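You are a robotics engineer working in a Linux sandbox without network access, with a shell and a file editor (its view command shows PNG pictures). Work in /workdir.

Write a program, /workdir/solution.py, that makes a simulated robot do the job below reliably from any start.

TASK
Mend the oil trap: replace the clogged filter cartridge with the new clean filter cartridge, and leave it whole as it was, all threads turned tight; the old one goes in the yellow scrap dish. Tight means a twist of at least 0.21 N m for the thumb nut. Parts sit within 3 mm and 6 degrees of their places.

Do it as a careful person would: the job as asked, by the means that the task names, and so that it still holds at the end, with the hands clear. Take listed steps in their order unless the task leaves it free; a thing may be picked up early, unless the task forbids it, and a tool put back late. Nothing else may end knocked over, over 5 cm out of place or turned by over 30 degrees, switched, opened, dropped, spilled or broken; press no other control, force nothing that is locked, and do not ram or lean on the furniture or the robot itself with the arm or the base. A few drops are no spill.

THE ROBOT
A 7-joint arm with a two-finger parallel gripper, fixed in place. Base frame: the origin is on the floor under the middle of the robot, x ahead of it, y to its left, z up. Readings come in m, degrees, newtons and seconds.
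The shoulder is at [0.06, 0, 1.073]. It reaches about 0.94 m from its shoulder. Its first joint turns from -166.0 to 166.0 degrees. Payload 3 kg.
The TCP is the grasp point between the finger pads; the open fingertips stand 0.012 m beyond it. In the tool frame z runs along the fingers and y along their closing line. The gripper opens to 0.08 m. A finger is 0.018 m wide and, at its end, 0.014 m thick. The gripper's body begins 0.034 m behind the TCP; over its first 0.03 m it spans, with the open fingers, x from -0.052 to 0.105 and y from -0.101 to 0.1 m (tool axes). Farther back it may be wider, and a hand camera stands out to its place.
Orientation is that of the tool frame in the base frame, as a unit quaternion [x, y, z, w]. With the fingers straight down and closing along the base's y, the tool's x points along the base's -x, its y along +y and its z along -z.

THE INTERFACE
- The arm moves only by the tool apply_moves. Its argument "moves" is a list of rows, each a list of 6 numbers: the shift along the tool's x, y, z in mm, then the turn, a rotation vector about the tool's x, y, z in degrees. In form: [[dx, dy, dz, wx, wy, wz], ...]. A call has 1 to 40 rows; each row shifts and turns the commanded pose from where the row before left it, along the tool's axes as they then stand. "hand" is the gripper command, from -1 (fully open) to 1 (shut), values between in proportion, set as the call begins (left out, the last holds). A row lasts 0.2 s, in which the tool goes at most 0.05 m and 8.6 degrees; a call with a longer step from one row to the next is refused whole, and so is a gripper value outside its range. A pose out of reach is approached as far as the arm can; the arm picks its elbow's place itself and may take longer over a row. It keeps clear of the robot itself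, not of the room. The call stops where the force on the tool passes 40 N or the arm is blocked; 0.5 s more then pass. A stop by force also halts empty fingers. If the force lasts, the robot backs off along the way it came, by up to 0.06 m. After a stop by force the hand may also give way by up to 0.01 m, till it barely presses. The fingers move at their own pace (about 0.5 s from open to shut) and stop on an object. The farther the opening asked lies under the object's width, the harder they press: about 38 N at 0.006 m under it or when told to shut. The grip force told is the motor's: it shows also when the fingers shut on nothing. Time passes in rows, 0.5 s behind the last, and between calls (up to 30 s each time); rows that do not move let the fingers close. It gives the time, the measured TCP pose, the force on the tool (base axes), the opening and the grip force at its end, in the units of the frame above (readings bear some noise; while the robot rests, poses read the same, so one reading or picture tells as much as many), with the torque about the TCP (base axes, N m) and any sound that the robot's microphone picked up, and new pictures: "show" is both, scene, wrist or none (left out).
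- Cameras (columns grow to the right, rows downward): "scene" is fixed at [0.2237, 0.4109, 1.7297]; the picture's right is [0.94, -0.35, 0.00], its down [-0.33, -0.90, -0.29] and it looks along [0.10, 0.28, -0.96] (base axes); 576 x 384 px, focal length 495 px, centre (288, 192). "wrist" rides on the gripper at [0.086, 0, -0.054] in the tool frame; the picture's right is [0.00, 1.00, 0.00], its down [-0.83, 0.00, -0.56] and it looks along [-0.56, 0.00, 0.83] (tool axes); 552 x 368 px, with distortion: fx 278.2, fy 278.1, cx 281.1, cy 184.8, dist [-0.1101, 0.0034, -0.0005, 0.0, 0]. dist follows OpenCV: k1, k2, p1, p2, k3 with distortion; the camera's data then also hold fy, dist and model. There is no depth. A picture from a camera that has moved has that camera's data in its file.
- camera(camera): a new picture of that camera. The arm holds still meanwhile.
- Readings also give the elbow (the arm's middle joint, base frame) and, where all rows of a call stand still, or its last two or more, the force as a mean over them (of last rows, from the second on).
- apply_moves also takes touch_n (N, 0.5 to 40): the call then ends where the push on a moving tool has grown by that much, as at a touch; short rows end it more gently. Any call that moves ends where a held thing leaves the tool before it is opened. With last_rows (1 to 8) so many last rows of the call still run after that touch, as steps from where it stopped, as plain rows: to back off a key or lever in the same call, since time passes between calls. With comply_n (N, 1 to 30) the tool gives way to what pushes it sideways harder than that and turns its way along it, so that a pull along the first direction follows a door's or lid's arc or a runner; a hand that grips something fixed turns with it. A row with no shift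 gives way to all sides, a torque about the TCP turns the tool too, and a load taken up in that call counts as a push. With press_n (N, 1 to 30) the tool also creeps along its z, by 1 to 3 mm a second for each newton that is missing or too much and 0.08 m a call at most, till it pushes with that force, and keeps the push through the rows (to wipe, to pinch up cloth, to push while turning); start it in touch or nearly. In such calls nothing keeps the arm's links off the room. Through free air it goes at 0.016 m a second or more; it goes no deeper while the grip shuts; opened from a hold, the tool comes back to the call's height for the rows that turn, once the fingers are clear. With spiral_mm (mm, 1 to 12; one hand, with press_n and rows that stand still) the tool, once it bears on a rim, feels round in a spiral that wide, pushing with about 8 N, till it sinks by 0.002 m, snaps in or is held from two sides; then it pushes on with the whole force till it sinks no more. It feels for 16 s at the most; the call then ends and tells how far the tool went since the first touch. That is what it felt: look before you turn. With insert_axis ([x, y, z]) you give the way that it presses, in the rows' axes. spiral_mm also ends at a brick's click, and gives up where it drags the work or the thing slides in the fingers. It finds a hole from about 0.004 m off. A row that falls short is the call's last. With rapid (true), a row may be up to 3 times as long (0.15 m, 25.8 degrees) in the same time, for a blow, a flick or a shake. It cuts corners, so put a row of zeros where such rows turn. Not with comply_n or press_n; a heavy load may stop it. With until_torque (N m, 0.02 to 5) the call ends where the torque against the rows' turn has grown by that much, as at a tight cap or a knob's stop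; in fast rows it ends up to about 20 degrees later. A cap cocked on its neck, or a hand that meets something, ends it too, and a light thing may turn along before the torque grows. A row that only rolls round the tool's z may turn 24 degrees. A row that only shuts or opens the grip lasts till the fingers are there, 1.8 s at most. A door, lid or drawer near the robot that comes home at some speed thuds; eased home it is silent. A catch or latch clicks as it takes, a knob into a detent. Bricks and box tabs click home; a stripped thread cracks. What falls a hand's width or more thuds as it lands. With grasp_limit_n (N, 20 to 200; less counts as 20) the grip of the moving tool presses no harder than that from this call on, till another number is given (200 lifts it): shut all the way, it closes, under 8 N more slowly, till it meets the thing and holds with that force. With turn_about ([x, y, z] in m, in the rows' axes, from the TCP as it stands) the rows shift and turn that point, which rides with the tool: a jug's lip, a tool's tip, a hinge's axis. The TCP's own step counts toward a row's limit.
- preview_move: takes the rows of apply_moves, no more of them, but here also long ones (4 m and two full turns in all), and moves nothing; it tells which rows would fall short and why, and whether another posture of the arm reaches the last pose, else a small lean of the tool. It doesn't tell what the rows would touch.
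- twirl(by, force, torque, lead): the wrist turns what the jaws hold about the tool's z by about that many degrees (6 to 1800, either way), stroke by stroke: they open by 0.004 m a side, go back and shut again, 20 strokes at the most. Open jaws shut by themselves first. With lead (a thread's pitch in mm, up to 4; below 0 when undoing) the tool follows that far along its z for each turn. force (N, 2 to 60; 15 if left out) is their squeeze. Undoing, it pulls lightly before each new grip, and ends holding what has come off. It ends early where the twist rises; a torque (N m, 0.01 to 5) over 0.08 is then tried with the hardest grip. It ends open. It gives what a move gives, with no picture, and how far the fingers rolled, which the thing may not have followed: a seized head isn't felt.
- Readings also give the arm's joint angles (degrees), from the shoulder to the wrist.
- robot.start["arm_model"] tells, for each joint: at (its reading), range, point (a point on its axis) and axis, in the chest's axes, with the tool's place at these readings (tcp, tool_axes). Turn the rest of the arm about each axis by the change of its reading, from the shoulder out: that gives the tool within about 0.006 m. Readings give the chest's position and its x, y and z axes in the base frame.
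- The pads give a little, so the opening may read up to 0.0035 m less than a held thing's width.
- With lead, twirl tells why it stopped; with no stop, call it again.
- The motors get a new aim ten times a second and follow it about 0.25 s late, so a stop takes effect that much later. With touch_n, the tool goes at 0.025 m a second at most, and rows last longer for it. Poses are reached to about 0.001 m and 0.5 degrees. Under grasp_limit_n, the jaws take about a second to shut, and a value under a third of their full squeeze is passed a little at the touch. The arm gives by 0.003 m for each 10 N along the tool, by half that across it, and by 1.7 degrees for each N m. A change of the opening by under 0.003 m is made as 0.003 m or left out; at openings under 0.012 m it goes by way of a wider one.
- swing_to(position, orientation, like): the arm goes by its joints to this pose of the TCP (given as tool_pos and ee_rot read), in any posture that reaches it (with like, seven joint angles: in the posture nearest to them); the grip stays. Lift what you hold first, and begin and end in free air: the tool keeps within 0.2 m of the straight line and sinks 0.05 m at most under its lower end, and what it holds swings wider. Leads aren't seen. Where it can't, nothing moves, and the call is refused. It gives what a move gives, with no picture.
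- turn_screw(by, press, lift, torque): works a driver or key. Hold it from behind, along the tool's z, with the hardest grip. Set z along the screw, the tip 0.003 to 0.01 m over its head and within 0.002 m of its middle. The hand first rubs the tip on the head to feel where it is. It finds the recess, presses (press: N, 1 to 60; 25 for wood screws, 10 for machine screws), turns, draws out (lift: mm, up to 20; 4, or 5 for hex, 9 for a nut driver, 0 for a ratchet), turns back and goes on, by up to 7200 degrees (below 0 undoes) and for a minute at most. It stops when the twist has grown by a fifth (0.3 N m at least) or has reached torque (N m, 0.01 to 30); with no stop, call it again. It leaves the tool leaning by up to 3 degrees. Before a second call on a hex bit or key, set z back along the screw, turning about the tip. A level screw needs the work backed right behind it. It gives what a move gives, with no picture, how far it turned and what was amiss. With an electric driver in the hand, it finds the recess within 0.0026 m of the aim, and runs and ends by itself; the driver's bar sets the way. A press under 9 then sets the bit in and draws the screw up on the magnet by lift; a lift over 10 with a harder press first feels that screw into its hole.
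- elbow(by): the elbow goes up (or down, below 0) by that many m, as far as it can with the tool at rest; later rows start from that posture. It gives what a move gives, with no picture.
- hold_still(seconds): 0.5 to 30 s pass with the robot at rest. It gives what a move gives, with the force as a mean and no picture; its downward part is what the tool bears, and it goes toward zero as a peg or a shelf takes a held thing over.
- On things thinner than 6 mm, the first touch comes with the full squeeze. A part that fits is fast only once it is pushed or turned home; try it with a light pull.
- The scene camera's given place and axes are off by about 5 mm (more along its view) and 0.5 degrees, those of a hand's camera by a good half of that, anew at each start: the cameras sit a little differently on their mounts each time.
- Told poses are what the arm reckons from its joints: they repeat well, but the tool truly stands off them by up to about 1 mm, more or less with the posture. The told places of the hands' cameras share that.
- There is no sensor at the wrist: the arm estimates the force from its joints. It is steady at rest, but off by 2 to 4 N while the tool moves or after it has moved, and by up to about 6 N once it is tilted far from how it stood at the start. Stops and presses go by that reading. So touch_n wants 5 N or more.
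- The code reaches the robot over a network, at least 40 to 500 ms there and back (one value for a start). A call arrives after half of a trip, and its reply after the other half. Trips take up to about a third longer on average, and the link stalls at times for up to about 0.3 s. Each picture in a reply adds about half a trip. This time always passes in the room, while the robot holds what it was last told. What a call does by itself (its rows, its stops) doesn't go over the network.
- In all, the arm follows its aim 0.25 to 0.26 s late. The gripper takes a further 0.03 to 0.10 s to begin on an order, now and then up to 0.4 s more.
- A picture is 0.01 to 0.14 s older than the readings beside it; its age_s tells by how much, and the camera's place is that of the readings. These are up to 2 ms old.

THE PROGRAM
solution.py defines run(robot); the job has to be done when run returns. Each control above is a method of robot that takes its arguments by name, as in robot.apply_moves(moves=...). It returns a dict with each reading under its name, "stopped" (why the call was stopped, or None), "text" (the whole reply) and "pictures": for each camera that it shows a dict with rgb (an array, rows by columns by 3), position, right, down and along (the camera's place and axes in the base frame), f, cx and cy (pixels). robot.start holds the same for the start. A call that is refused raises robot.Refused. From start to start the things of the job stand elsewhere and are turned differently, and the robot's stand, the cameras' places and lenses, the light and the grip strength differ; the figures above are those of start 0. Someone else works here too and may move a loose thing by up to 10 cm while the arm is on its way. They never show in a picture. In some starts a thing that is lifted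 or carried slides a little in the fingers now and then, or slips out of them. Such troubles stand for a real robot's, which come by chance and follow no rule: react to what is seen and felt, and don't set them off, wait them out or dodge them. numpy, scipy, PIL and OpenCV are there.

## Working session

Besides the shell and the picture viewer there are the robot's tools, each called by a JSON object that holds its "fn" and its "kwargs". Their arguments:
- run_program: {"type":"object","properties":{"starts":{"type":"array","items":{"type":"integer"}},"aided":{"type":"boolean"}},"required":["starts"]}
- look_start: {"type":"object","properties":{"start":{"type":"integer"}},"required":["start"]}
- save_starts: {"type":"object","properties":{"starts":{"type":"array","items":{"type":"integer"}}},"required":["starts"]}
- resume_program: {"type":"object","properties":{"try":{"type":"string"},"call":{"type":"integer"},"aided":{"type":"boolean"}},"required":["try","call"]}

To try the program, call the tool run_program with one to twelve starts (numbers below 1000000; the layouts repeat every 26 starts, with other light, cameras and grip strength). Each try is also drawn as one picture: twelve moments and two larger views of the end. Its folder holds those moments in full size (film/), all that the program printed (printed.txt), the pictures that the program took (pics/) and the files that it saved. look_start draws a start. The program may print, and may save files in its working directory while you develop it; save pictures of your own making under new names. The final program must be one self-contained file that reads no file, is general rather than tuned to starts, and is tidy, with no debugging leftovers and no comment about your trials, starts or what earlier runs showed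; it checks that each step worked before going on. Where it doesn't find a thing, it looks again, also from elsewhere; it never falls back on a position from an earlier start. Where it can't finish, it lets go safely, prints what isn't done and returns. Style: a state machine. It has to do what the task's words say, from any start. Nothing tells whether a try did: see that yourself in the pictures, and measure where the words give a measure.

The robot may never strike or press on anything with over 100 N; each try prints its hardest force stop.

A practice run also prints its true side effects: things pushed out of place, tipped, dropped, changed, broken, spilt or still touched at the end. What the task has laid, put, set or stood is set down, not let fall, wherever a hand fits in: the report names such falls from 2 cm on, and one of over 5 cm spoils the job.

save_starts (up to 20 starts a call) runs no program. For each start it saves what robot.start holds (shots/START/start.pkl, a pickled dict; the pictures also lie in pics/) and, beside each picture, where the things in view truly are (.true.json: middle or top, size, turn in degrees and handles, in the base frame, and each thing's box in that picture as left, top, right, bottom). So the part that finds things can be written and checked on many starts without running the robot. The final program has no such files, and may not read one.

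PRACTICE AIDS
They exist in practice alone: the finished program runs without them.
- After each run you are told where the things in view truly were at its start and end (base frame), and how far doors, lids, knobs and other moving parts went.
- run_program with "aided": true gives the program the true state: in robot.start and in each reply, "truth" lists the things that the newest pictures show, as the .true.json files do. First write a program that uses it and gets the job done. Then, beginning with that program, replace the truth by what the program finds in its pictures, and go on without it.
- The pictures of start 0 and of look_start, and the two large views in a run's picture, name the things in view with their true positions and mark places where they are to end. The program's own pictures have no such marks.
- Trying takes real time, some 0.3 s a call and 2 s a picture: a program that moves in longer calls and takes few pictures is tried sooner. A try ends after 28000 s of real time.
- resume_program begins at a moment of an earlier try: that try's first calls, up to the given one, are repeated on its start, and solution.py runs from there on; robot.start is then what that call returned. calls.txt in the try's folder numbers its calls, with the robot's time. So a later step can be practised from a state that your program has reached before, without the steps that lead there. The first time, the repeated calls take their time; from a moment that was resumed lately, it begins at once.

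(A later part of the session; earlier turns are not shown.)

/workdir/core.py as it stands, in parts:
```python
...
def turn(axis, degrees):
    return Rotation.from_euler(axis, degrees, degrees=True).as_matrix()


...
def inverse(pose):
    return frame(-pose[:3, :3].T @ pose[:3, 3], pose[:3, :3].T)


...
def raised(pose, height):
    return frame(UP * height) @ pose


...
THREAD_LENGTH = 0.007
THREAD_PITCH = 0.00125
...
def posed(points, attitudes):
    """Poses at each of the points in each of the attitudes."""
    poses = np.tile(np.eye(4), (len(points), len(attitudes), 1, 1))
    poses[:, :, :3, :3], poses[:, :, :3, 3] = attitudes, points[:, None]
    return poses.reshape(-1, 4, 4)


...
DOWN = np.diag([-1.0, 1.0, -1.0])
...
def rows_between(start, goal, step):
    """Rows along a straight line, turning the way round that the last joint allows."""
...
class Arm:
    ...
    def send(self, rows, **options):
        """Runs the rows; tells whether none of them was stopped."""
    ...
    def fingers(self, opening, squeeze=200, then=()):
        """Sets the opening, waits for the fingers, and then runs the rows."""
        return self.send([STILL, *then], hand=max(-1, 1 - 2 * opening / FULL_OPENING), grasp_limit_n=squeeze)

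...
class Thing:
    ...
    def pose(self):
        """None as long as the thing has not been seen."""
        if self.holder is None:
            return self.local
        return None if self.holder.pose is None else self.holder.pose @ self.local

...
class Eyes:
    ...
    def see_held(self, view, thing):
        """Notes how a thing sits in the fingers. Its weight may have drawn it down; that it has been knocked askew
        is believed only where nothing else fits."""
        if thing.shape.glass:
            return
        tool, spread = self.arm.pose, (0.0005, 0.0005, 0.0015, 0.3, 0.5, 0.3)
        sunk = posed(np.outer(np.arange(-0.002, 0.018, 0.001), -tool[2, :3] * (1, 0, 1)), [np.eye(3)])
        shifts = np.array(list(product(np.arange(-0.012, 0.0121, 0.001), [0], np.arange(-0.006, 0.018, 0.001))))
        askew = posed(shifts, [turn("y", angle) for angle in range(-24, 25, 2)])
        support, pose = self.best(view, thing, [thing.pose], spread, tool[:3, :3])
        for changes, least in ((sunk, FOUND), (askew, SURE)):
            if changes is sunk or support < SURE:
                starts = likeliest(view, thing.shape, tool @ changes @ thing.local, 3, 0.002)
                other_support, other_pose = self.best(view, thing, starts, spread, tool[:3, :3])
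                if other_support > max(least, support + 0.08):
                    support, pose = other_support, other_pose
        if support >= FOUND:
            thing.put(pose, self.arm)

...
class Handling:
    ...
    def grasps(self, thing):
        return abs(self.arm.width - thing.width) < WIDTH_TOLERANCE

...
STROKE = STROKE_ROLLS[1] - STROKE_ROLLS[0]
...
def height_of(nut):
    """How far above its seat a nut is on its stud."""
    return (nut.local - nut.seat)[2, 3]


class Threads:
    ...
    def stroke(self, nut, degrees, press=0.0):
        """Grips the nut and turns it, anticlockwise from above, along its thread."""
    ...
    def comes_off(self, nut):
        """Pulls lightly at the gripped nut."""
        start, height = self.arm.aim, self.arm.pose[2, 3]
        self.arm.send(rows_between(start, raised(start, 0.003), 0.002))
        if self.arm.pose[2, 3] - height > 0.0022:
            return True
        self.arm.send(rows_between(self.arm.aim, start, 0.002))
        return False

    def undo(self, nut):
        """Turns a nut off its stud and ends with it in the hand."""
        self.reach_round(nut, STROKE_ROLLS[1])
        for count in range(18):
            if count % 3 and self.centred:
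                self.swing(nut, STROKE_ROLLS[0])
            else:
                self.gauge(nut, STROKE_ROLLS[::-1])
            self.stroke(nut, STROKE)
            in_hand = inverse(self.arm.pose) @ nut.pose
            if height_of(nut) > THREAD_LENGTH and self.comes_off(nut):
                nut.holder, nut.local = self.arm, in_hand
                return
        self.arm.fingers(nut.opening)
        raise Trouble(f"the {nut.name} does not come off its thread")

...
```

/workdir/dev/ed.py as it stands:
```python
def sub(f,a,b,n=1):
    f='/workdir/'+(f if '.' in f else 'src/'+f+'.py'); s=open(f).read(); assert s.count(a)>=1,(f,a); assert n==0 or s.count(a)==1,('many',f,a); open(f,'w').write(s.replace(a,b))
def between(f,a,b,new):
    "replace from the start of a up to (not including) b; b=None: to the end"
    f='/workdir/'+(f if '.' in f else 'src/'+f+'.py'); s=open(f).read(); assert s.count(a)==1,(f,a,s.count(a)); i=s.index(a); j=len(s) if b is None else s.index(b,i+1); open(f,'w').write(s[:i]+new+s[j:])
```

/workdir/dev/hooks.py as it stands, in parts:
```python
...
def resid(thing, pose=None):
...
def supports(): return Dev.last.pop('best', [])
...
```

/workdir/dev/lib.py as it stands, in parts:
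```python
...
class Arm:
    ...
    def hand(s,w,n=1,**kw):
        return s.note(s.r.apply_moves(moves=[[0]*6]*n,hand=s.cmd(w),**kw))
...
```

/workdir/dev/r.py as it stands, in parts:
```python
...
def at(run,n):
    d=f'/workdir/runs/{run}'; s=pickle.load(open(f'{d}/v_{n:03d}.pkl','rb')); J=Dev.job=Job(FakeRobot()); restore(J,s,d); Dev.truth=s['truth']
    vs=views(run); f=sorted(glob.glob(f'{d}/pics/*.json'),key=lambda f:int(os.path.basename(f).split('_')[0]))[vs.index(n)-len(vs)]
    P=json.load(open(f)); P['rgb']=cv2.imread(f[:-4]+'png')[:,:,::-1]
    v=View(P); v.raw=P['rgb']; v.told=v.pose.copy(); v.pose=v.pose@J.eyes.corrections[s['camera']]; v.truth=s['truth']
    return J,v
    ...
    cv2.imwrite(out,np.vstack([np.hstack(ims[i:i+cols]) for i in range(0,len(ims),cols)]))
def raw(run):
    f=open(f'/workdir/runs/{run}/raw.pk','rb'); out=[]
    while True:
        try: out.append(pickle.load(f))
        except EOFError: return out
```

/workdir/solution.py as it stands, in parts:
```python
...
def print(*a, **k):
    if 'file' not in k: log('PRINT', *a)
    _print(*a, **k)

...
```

```bash
cd /workdir
grep -n "DROPPED" runs/049_start323/log.txt | cut -c1-30; W=150 dev/lg 049_start323 76 125 all | grep -v "TRUE \(clean\|bowl\|clamp\|clogged\)" | sed -e "s/\[0. 0. 0. 0. 0. 0.\]//; s/, gl: 200//" | head -90 | cut -c1-140
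```

```text
90:[79 182] PRINT DROPPED firs
[76 179] . apply 3 [ -0. -0. -24.6 -2.2 0.3 0. ] {} -> [405.2 576.6 884.7] F [-1.5, 0.5, -1.2] w 0.0278
[77 180] !! TRUE first nut in hand [-0.6 -2. 28.3 -2. ] [0.405, 0.577, 0.848] 0 -138.0
[77 180] . apply 1  {'hand': -1} -> [405.1 576.5 884.6] F [-1.5, 0.5, -1.0] w 0.0796
[78 182] . hold_ 0 {'seconds': 1} -> [405.1 576.5 884.6] F [-1.6, 0.5, -1.0] w 0.0796
[79 182] PRINT DROPPED first nut over [-55. 1. 148.] -> [-56. 1. 120.] tilt 0 [ 56. -1. 112.] tilt 0
[80 184] !! TRUE first nut in hand [-0.4 -0.3 28.4 -0.3] [0.405, 0.577, 0.848] 0 -138.0
[80 184] . apply 2 [ 0. 0. 0. 2.2 -0.3 0. ] {} -> [404.7 576.8 884.7] F [-1.1, 0.8, 0.1] w 0.0796
[80 184] PRINT Trying to take off the nuts: let go.
[80 184] ===== RECOVER
[81 185] !! TRUE first nut at rest [ -0.4 -0.1 112.5 0. ] [0.405, 0.577, 0.848] 0 -138.0
[81 185] . apply 1  {'hand': -0.05} -> [404.7 576.8 884.6] F [-1.2, 0.8, 0.0] w 0.0416
[82 186] . apply 1  {} -> [404.7 576.8 884.6] F [-1.1, 0.8, 0.0] w 0.0416
[83 186] spot oil trap 0.96 [0.96] err [-0.4 0.6 -0.5] dyaw 0.3
[84 188] . apply 2  {'touch_n': 22} -> [404.7 576.8 884.7] F [-1.2, 0.9, 0.0] w 0.0416
[84 188] ===== UNDO_NUTS
[85 189] . apply 1  {'hand': -0.05} -> [404.7 576.8 884.6] F [-1.2, 0.9, 0.1] w 0.0416
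[86 190] . apply 1 [ 0. -0.2 4.6 0.1 -0.2 -0.3] {} -> [404.8 576.9 879.5] F [-0.4, 0.2, 0.8] w 0.0416
[87 190] spot oil trap 0.97 [1.15, 0.97] err [-0.3 0.6 -0.5] dyaw 0.3
[88 192] . apply 1 [ 0. 0. -0. 0.1 0.1 0.1] {} -> [405. 577.1 879.8] F [-0.9, -1.0, -0.4] w 0.0416
[89 194] . apply 6 [-0.1 -0. 24.5 -0.1 0. -0.1] {'touch_n': 11} -> [404.6 576.8 855.4] F [-0.5, -0.6, -2.1] w 0.0416
[90 195] . apply 2 [ 0. 0. 0. 0. 0. -0.1] {'hand': 0.0} -> [404.7 576.7 855.6] F [-0.6, -0.6, -2.1] w 0.0416
[92 198] . apply 11 [ 0. 0. 0. 0. 0. 239.9] {'hand': 0.0} -> [404.9 577.1 856.2] F [-0.7, -0.8, -1.0] w 0.0416
[94 200] . apply 1 [-0.2 -0.3 0.2 0. -0. 0. ] {} -> [404.5 576.2 854.8] F [-0.2, -0.7, -1.7] w 0.0416
[94 200] gauge first nut height 7.40 err [-0.3 -0.5 0.1] yaw -138.0
[95 203] !! TRUE oil trap at rest [-107.7 28.9 0.5 0. ] [0.349, 0.585, 0.787] 0 172.0
[95 203] !! TRUE second nut at rest [-105.1 40.7 7.5 0. ] [0.404, 0.577, 0.848] 0 57.0
[95 203] . apply 11 [ 0. 0. -0.8 0. 0. -240. ] {'hand': 1.0} -> [403.8 576.6 855. ] F [-4.1, -0.8, -2.6] w 0.0276
[96 204] !! TRUE first nut at rest [ 0.3 -0.5 4. 0. ] [0.405, 0.576, 0.853] 0 57.0
[96 204] !! TRUE second nut at rest [-104.1 39.7 12.5 0. ] [0.405, 0.576, 0.853] 0 57.0
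[96 204] . apply 2 [ 0. -0. -3. 0. 0. 0.] {} -> [405. 576.3 859.7] F [-1.0, -1.0, -2.1] w 0.0276
[97 210] !! TRUE second nut at rest [-124.1 158.7 34.5 0. ] [0.385, 0.695, 0.875] 0 -37.0
[97 210] . apply 15 [ -15.8 -106.1 -22.8 -0.1 -0.4 94.3] {} -> [384.8 695. 881.9] F [-0.3, -0.5, -2.0] w 0.0276
[98 210] see_held first nut None [1.16, 1.16] err [-0.1 -0.6 0.1] tilt 0.1/0 yaw -37.0 tool-err [ 0.4 0.5 -0.1] local [ 0.6 0.3 14.3]
[99 212] !! TRUE scrap dish at rest [-52.3 -4. 0. 0. ] None None -17.0
[99 212] . apply 1 [ 0.1 0.4 0. 0. -0.1 0.1] {} -> [384.8 694.9 882. ] F [-0.6, -1.2, -1.8] w 0.0276
[100 220] !! TRUE second nut at rest [-216.1 56.7 -0.5 0. ] [0.293, 0.593, 0.84] 0 172.0
[100 220] . apply 36 [ 0.7 -0.2 148.6 0. -0.1 -0.1] {'touch_n': 7} -> [383.3 694.9 742.5] F [-0.7, -0.1, -0.6] w 0.0273 ["stopped in row 34:
[100 220] lower first nut above 0.2 err [-0.6 0.3 0.7] tilt 0.1/0 yaw -37.0 tool-err [-0.6 0.3 -0.7] local [ 0.6 0.3 14.3]
[101 221] . apply 1  {'hand': -0.05} -> [383.3 694.9 742.5] F [-0.8, 0.0, -0.7] w 0.0424
[102 223] . apply 7 [ -0.4 0.5 -137.7 0. 0. 0. ] {} -> [384.4 694.5 880.4] F [-1.9, -2.2, -0.3] w 0.0424
[103 223] spot first nut 1.15 [1.15] err [0.1 0.7 0.5] yaw -37.0
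[103 223] let_go first nut err [0.1 0.7 0.5] yaw -37.0
[104 224] . apply 1  {'hand': -0.05} -> [384.4 694.5 880.3] F [-2.0, -2.2, -0.3] w 0.0424
[105 227] . apply 11 [140.4 118.8 0.2 0.1 0.3 -85.2] {} -> [509.1 536.4 879.7] F [-2.1, 0.3, -0.4] w 0.0424
[106 227] spot oil trap 0.66 [0.02, 0.06, 0.66] err [-0.5 -1.1 -0.5] dyaw -0.1
[107 230] !! TRUE second nut at rest [-110.9 17. -0.5 -0. ] [0.293, 0.593, 0.84] 0 172.0
[107 230] . apply 4 [-57.4 -96.5 0.1 -0.3 0. -8.9] {} -> [404.6 576. 879.2] F [0.2, -0.9, -1.4] w 0.0424
[108 230] spot oil trap 0.00 [0.58, 0.58, 0.58] err [-0.5 -1.1 -0.5] dyaw -0.1
[109 238] . apply 21 [ -29.5 79.5 -130.4 0. -0.1 160.3] {} -> [ 308.7 503.6 1009.6] F [-0.5, -1.7, -0.2] w 0.0424
[110 238] spot oil trap 0.66 [0.66, 0.66, 0.66] err [ 0. -0. -0.5] dyaw 0.1
[111 244] . apply 14 [ -9.2 -126.3 -0.3 0.1 0.1 -110.1] {} -> [ 439.2 574.5 1009.6] F [0.0, -0.4, -1.6] w 0.0424
[112 244] spot oil trap 0.77 [0.77, 0.77, 0.77] err [-0.3 -0.7 -0.5] dyaw 0.0
[112 244] seek oil trap err [-0.3 -0.7 -0.5] dyaw 0.0
[113 249] . apply 7 [-32. -10.7 129.8 0.1 0. -50.3] {} -> [403.5 576.5 879.9] F [0.0, -0.7, -1.5] w 0.0424
[114 249] spot oil trap 0.00 [0.59, 0.59, 0.59] err [-0.3 -0.7 -0.5] dyaw 0.0
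[115 257] . apply 21 [ -29.2 79.1 -130. 0.1 0.1 160.4] {} -> [ 308.1 504.1 1010. ] F [-0.7, 0.2, -1.5] w 0.0424
[116 257] spot oil trap 0.67 [0.67, 0.67, 0.67] err [-0.1 0.2 -0.5] dyaw 0.0
[117 263] . apply 14 [ -9.1 -126.2 0.1 -0.2 0. -110.2] {} -> [ 438.7 575.3 1010. ] F [-1.2, 0.2, -0.7] w 0.0424
[118 263] spot oil trap 0.77 [0.77, 0.77, 0.77] err [-0.3 -0.1 -0.5] dyaw -0.1
[118 263] seek oil trap err [-0.3 -0.1 -0.5] dyaw -0.1
[119 268] . apply 7 [-31.6 -10.5 130. 0. 0.1 -50.3] {} -> [403.6 577.5 879.9] F [-0.2, -1.3, -1.8] w 0.0424
[120 268] spot oil trap 0.00 [0.57, 0.57, 0.57] err [-0.3 -0.1 -0.5] dyaw -0.1
[121 275] . apply 21 [ -29.2 79.2 -130.1 -0.1 -0.1 160.5] {} -> [ 309.1 504. 1010.1] F [0.1, -0.3, -2.1] w 0.0424
[122 275] spot oil trap 0.67 [0.67, 0.67, 0.67] err [-0.1 0.2 -0.5] dyaw 0.0
[123 282] . apply 14 [ -9.1 -125.7 0. 0.1 -0.1 -110.2] {} -> [ 437.7 576.2 1010.1] F [0.1, -2.6, -0.6] w 0.0424
[124 282] spot oil trap 0.77 [0.77, 0.77, 0.77] err [ 0.2 -0.8 -0.5] dyaw -0.0
[124 282] seek oil trap err [ 0.2 -0.8 -0.5] dyaw -0.0
[124 282] PRINT Trying to take off the nuts: the second thumb nut does not stay where it is seen.
[124 282] ===== RECOVER
[125 285] . apply 2  {'touch_n': 22} -> [ 438.9 575.7 1010.1] F [0.7, -1.5, -0.6] w 0.0424
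[125 285] ===== UNDO_NUTS
```

```bash
cd /workdir && cat > /tmp/x.py <<'E'
import numpy as np
def run(robot):
    def tr(o): return [(t['name'][:8],t['centre'],t['yaw']) for t in o['truth'] if t['name']=='oil trap base' or t['name']=='thumb nut' and abs(t['centre'][0]-o['tool_pos'][0])<.02]
    def mv(tag,rows,**k):
        o=robot.apply_moves(moves=rows,**k); print(tag,o['tool_pos'],o['wrist_force'],o['moment'][2],o['stopped'],tr(o)); return o
    Z=[0]*6
    mv('grip',[Z],hand=1)
    mv('pull',[[0,0,-1.5,0,0,0]]*2)
    mv('back',[[0,0,1.5,0,0,0]]*2)
    mv('open',[Z],hand=0)
    mv('grip',[Z],hand=1)
    mv('turn',[[0,0,-0.08,0,0,-24]]*3,until_torque=0.35)
    mv('pull',[[0,0,-1.5,0,0,0]]*2)
E
cp /tmp/x.py solution.py; grep -n "^9[3-6] " runs/049_start323/calls.txt
```

```text
93:93 198.5 s camera
94:94 199.9 s apply_moves
95:95 203.1 s apply_moves
96:96 204.3 s apply_moves
```

{"fn": "resume_program", "kwargs": {"try": "049_start323", "call": 94, "aided": true}}

```text
start 323: the program ran to its end; ended at 209 s after 7 calls; force stops 0; side effects: trap nut0 is still touched; picture: runs/050_start323/film.png
truly, at the start (base frame, m): oil trap base middle [0.457, 0.556, 0.787], turned -21.0 degrees; clean filter cartridge middle [0.708, 0.581, 0.753], turned -162.0 degrees; trap bowl middle [0.457, 0.556, 0.788], turned -21.0 degrees; clamp bar middle [0.457, 0.556, 0.827], turned -21.0 degrees; thumb nut middle [0.405, 0.576, 0.84], turned -21.0 degrees; thumb nut middle [0.509, 0.536, 0.84], turned -21.0 degrees; clogged filter cartridge middle [0.457, 0.556, 0.78], turned -21.0 degrees; yellow scrap dish top [0.27, 0.685, 0.732], turned 0.0 degrees
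truly, at the end (base frame, m): oil trap base middle [0.456, 0.556, 0.787], turned -21.0 degrees; clean filter cartridge middle [0.585, 0.485, 0.753], turned -100.0 degrees; trap bowl middle [0.456, 0.556, 0.788], turned -21.0 degrees; clamp bar middle [0.456, 0.556, 0.827], turned -21.0 degrees; thumb nut middle [0.404, 0.575, 0.851], turned -63.0 degrees; thumb nut middle [0.509, 0.536, 0.84], turned -21.0 degrees; clogged filter cartridge middle [0.456, 0.556, 0.78], turned -21.0 degrees; yellow scrap dish top [0.27, 0.685, 0.732], turned 0.0 degrees; parts board middle [0.46, 0.605, 0.727], turned 0.0 degrees; scrap dish middle [0.27, 0.685, 0.74], turned 0.0 degrees; oil trap leaflet middle [0.35, 0.934, 0.853], turned 10.0 degrees; yellow toner plug middle [0.784, 0.642, 0.726], turned -180.0 degrees; purple face towel middle [0.024, 0.7, 0.743], its own corners [[-0.054, 0.628, 0.728], [0.103, 0.622, 0.739], [0.095, 0.764, 0.753], [-0.032, 0.716, 0.763]], 29% lying open; white towel dish middle [0.025, 0.7, 0.74], turned 0.0 degrees; yellow toner plug middle [0.806, 0.702, 0.726], turned 180.0 degrees; purple toner plug middle [0.827, 0.642, 0.726], turned -180.0 degrees
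grip [0.4043, 0.576, 0.8551] [-1.1, 0.4, -1.3] 0.04 None [('oil trap', [0.456, 0.556, 0.787], -21.0), ('thumb nu', [0.404, 0.576, 0.848], -138.0)]
pull [0.4048, 0.576, 0.8581] [-1.8, -0.1, -1.2] 0.0 None [('oil trap', [0.456, 0.556, 0.787], -21.0), ('thumb nu', [0.405, 0.576, 0.851], -138.0)]
back [0.4048, 0.5758, 0.8555] [-0.6, -0.8, -0.5] 0.02 None [('oil trap', [0.456, 0.556, 0.787], -21.0), ('thumb nu', [0.404, 0.576, 0.848], -135.0)]
open [0.4047, 0.5759, 0.8556] [-0.6, -0.8, -0.3] 0.03 None [('oil trap', [0.456, 0.556, 0.787], -21.0), ('thumb nu', [0.404, 0.576, 0.848], -135.0)]
grip [0.4047, 0.5758, 0.8556] [-0.6, -0.8, -0.3] 0.03 None [('oil trap', [0.456, 0.556, 0.787], -21.0), ('thumb nu', [0.404, 0.576, 0.848], -135.0)]
turn [0.4044, 0.5762, 0.8556] [-0.8, -0.4, -0.5] 0.07 None [('oil trap', [0.456, 0.556, 0.787], -21.0), ('thumb nu', [0.404, 0.576, 0.848], -63.0)]
pull [0.4047, 0.5762, 0.8588] [-1.1, -1.2, -0.2] 0.08 None [('oil trap', [0.456, 0.556, 0.787], -21.0), ('thumb nu', [0.404, 0.575, 0.851], -63.0)]
```

```bash
cd /workdir && cat > /tmp/e.py <<'E'
exec(open('/workdir/dev/ed.py').read())
sub('i_nuts','''        """Pulls lightly at the gripped nut."""
        start, height = self.arm.aim, self.arm.pose[2, 3]
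        self.arm.send(rows_between(start, raised(start, 0.003), 0.002))
        if self.arm.pose[2, 3] - height > 0.0022:
            return True
''','''        """Grips the nut and pulls lightly; if it follows, it is in the hand."""
        self.arm.fingers(0)
        start, gripping = self.arm.aim, self.arm.pose
        self.arm.send(rows_between(start, raised(start, 0.003), 0.002))
        if (self.arm.pose - gripping)[2, 3] > 0.0022 and self.handling.grasps(nut):
            nut.holder, nut.local, nut.fallen_at = self.arm, inverse(gripping) @ nut.pose, None
            return True
''')
sub('i_nuts','''            self.stroke(nut, STROKE)
            in_hand = inverse(self.arm.pose) @ nut.pose
            if height_of(nut) > THREAD_LENGTH and self.comes_off(nut):
                nut.holder, nut.local = self.arm, in_hand
                return
''','''            if height_of(nut) > THREAD_LENGTH - THREAD_PITCH / 4 and self.comes_off(nut):
                return
            self.stroke(nut, STROKE)
''')
E
python3 /tmp/e.py; grep -n "PRINT" runs/049_start322/log.txt | cut -c1-90; W=140 dev/lg 049_start322 228 262 | head -40
```

```text
125:[119 234] PRINT DROPPED second thumb nut over [ 55.  -0. 148.] -> [-312. -121.    7.] 
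128:[120 235] PRINT Trying to take off the thumb nuts: let go.
158:[136 255] PRINT Trying to take off the thumb nuts: the second thumb nut does not turn.
254:[211 394] PRINT DROPPED clean cartridge over [-23.  15. 166.] -> [-89.  71.  25.] tilt
257:[212 395] PRINT Trying to fit the clean cartridge: let go.
343:[267 482] PRINT Trying to fit the clamp bar: the clamp bar cannot be lined up with its
366:[277 491] PRINT Trying to fit the clamp bar: the clamp bar cannot be lined up with its
384:[286 498] PRINT Trying to fit the clamp bar: the clamp bar cannot be lined up with its
403:[295 506] PRINT Trying to fit the clamp bar: the clamp bar cannot be lined up with its
422:[304 514] PRINT Trying to fit the clamp bar: the clamp bar cannot be lined up with its
439:[313 540] PRINT Not done: fit the clamp bar; screw on the thumb nuts; tighten the thum
440:[313 540] PRINT calls 313 sim 540s real 909s cpu 59s
[230 423] see_held clean cartridge None [1.08, 1.07] err [-0.6 1. 0.1] tilt 0.1/179 tool-err [ 0. 1.2 -0.1] local [-0.2 0.1 40.7]
[230 423] spot oil trap 1.14 [1.14] err [-0.3 1. -0.5] dyaw 0.4
[232 427] lower clean cartridge above 0.1 err [-0.2 0.6 0.1] tilt 0.1/179 tool-err [-0.1 0.7 -0.1] local [-0.2 0.1 40.7]
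[236 432] spot oil trap 1.16 [1.16] err [-0.6 1.1 -0.5] dyaw 0.4
[236 432] see_seated clean cartridge True [1.03] err [-0.6 1.1 0. ] tilt 0.0/179
[236 432] let_go clean cartridge err [-0.6 1.1 0. ] tilt 0.0/179
[236 432] ===== FIT_BOWL
[239 437] spot bowl 1.23 [1.23] err [-0.6 0.5 -0. ]
[242 445] clasp bowl w 0.057 err [-1. 1.1 0. ] tool-err [-1.5 0. 0. ] local [ 0.1 -0.2 48.5]
[244 448] see_held bowl None [] err [0.1 1.8 0.8] tilt 0.4/0 tool-err [-1.7 -0.6 -0.8] local [ 0.1 -0.2 48.5]
[244 448] spot oil trap 1.19 [1.19] err [-0.2 0.8 -0.5] dyaw 0.3
[247 454] see_held bowl None [] err [-0.7 1.2 0.6] tilt 0.3/0 tool-err [-1.4 0.3 -0.6] local [ 0.1 -0.2 48.5]
[247 454] spot oil trap 1.14 [1.14] err [-0. 0.7 -0.5] dyaw 0.3
[249 457] lower bowl above 0.2 err [-0. 1.6 0.2] tilt 0.4/0 tool-err [-1.6 -0.5 -0.2] local [ 0.1 -0.2 48.5]
[252 460] spot oil trap 1.18 [1.18] err [ 0.1 0.9 -0.5] dyaw 0.4
[252 460] see_seated bowl True [1.42] err [0.1 1.9 0. ]
[252 460] let_go bowl err [0.1 1.9 0. ]
[252 460] ===== FIT_BAR
[255 464] spot clamp bar 1.03 [1.03] err [-1.3 0.9 -0. ] dyaw 0.0
[257 471] !! TRUE clamp bar at rest [ 9.3 -30.9 0. 0. ] [-0.055, 0.661, 0.734] 0 105.0
[258 471] spot clamp bar 0.00 [0.43, 0.58, 0.5] err [-9.3 30.9 -0. ] dyaw 0.0
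[259 473] clasp clamp bar w 0.0251 err [-8.7 30.8 0. ] dyaw 0.0 tool-err [-32. 0.4 0. ] local [-0.7 -0. 15.2]
[260 477] !! TRUE clamp bar in hand [31.6 -0.3 0.4 -0.2] [0.256, 0.658, 0.874] 0 69.0
[261 477] see_held clamp bar None [0.43, 0.43, 0.44] err [11.2 29.6 0.5] tilt 0.2/0 dyaw -0.3 tool-err [-31.6 0.3 -0.4] local [-0.7 -0. 15.2
[261 477] spot oil trap 1.05 [0.7, 1.05] err [-4.2 -9.8 -0.5] dyaw 0.6
[262 479] !! TRUE oil trap at rest [ 4.2 9.8 0.5 -0. ] [0.267, 0.686, 0.787] 0 68.0
```

```bash
cd /workdir && cat > /tmp/e.py <<'E'
exec(open('/workdir/dev/ed.py').read())
sub('g_eyes','''        shifts = np.array(list(product(np.arange(-0.012, 0.0121, 0.001), [0], np.arange(-0.006, 0.018, 0.001))))
        askew = posed(shifts, [turn("y", angle) for angle in range(-24, 25, 2)])
''','''        shifts = product(0.8 * thing.shape.span * np.linspace(-1, 1, 61), [0], np.arange(-0.006, 0.018, 0.001))
        askew = posed(np.array(list(shifts)), [turn("y", angle) for angle in range(-24, 25, 2)])
''')
E
python3 /tmp/e.py; sed -i 's/    vs=views(run); f=sorted(glob.glob(f.{d}\/pics\/\*.json.),key=lambda f:int(os.path.basename(f).split(._.)\[0\]))\[vs.index(n)-len(vs)\]/    vs=[r[0] for r in raw(run) if r[1]=="camera"]; f=sorted(glob.glob(f"{d}\/pics\/*.json"),key=lambda f:int(os.path.basename(f).split("_")[0]))[vs.index(n)-len(vs)]/; s/^def raw(run):/@cache\ndef raw(run):/' dev/r.py
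cat > /tmp/a.py <<'E'
exec(open('/workdir/dev/r.py').read())
J,v=at('049_start322',261); t=J.handling.held; t0=time.time(); J.eyes.see_held(v,t); print(resid(t),supports(),time.time()-t0)
for run,n in (('048_start301',110),):
    J,v=at(run,n); t=J.handling.held; J.eyes.see_held(v,t); print(resid(t))
E
python3 /tmp/a.py; grep -n "PRINT DROP" runs/049_start318/log.txt | cut -c1-40;  W=150 dev/lg 049_start318 172 205 | head -30
```

```text
err [11.21 29.56  0.5 ] tilt 0.2/0 dyaw -0.3 tool-err [-31.61   0.32  -0.39] local [-0.66 -0.02 15.2 ] [] 0.48136401176452637
err [ 0.61 -0.92  0.69] tilt 0.3/1 yaw -109.0 tool-err [-0.77  0.81 -0.68] local [-0.13  0.01 13.71]
135:[126 273] PRINT DROPPED clamp bar ov
196:[171 366] PRINT DROPPED clogged cart
[172 367] !! TRUE clogged cartridge in hand [-28.8 22.7 145.6 89.9] [0.286, 0.62, 0.747] 90 59.0
[172 367] PRINT Trying to put the clogged cartridge in the scrap dish: let go.
[172 367] ===== RECOVER
[173 369] !! TRUE clogged cartridge at rest [-7.4 35.9 -6. 90. ] [0.286, 0.62, 0.747] 90 59.0
[176 371] spot clogged cartridge 1.02 [0.0, 0.32, 1.02] err [-0.4 0.4 -0.1] tilt 90.0/90
[176 371] seek clogged cartridge err [-0.4 0.4 -0.1] tilt 90.0/90
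[177 374] ===== SCRAP_CLOGGED
[180 378] spot clogged cartridge 1.04 [1.04] err [ 0.1 0.4 -0.1] tilt 90.0/90
[184 390] !! TRUE clogged cartridge at rest [ 21.9 -14.4 -0.9 -0. ] [0.309, 0.608, 0.746] 90 60.0
[185 395] !! TRUE clogged cartridge at rest [-4.2 -0.4 -0.9 0. ] [0.309, 0.608, 0.746] 90 60.0
[187 396] spot clogged cartridge 1.04 [0.68, 1.04] err [0.5 0.5 0.9] tilt 90.0/90
[190 400] spot clogged cartridge 1.14 [1.14] err [0.3 0.4 0.9] tilt 90.0/90
[193 408] spot clogged cartridge 1.02 [1.02] err [ 0.4 -0.1 0.9] tilt 90.0/90
[194 410] clasp clogged cartridge w 0.0362 err [ 0.8 -0.3 0.9] tilt 90.0/90 tool-err [ 0.9 -0.1 -0.9] local [-32.2 -0.2 5.6]
[196 420] see_held clogged cartridge None [1.16, 1.16] err [0.9 0.6 0.3] tilt 90.0/90 tool-err [-1. 0.3 -0.3] local [-32.8 -0.3 5.9]
[198 429] lower clogged cartridge above 0.0 err [ 0.3 -0.1 0.9] tilt 89.9/90 tool-err [-0.2 -0.2 -0.9] local [-32.8 -0.3 5.9]
[201 432] spot clogged cartridge 1.22 [1.22] err [0.2 0.4 0.9] tilt 90.0/90
[201 432] let_go clogged cartridge err [0.2 0.4 0.9] tilt 90.0/90
[204 436] spot clogged cartridge 1.26 [1.26] err [0. 0.1 0.9] tilt 90.0/90
```

```bash
cd /workdir && ls && wc -l src/*.py
```

```text
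core.py
dev
pics
runs
shots
solution.py
src
start0
  192 src/a_geom.py
  145 src/b_parts.py
  164 src/c_view.py
   67 src/d_find.py
  182 src/e_arm.py
  299 src/f_bench.py
  221 src/g_eyes.py
  300 src/h_hand.py
  116 src/i_nuts.py
  226 src/j_job.py
 1912 total
```

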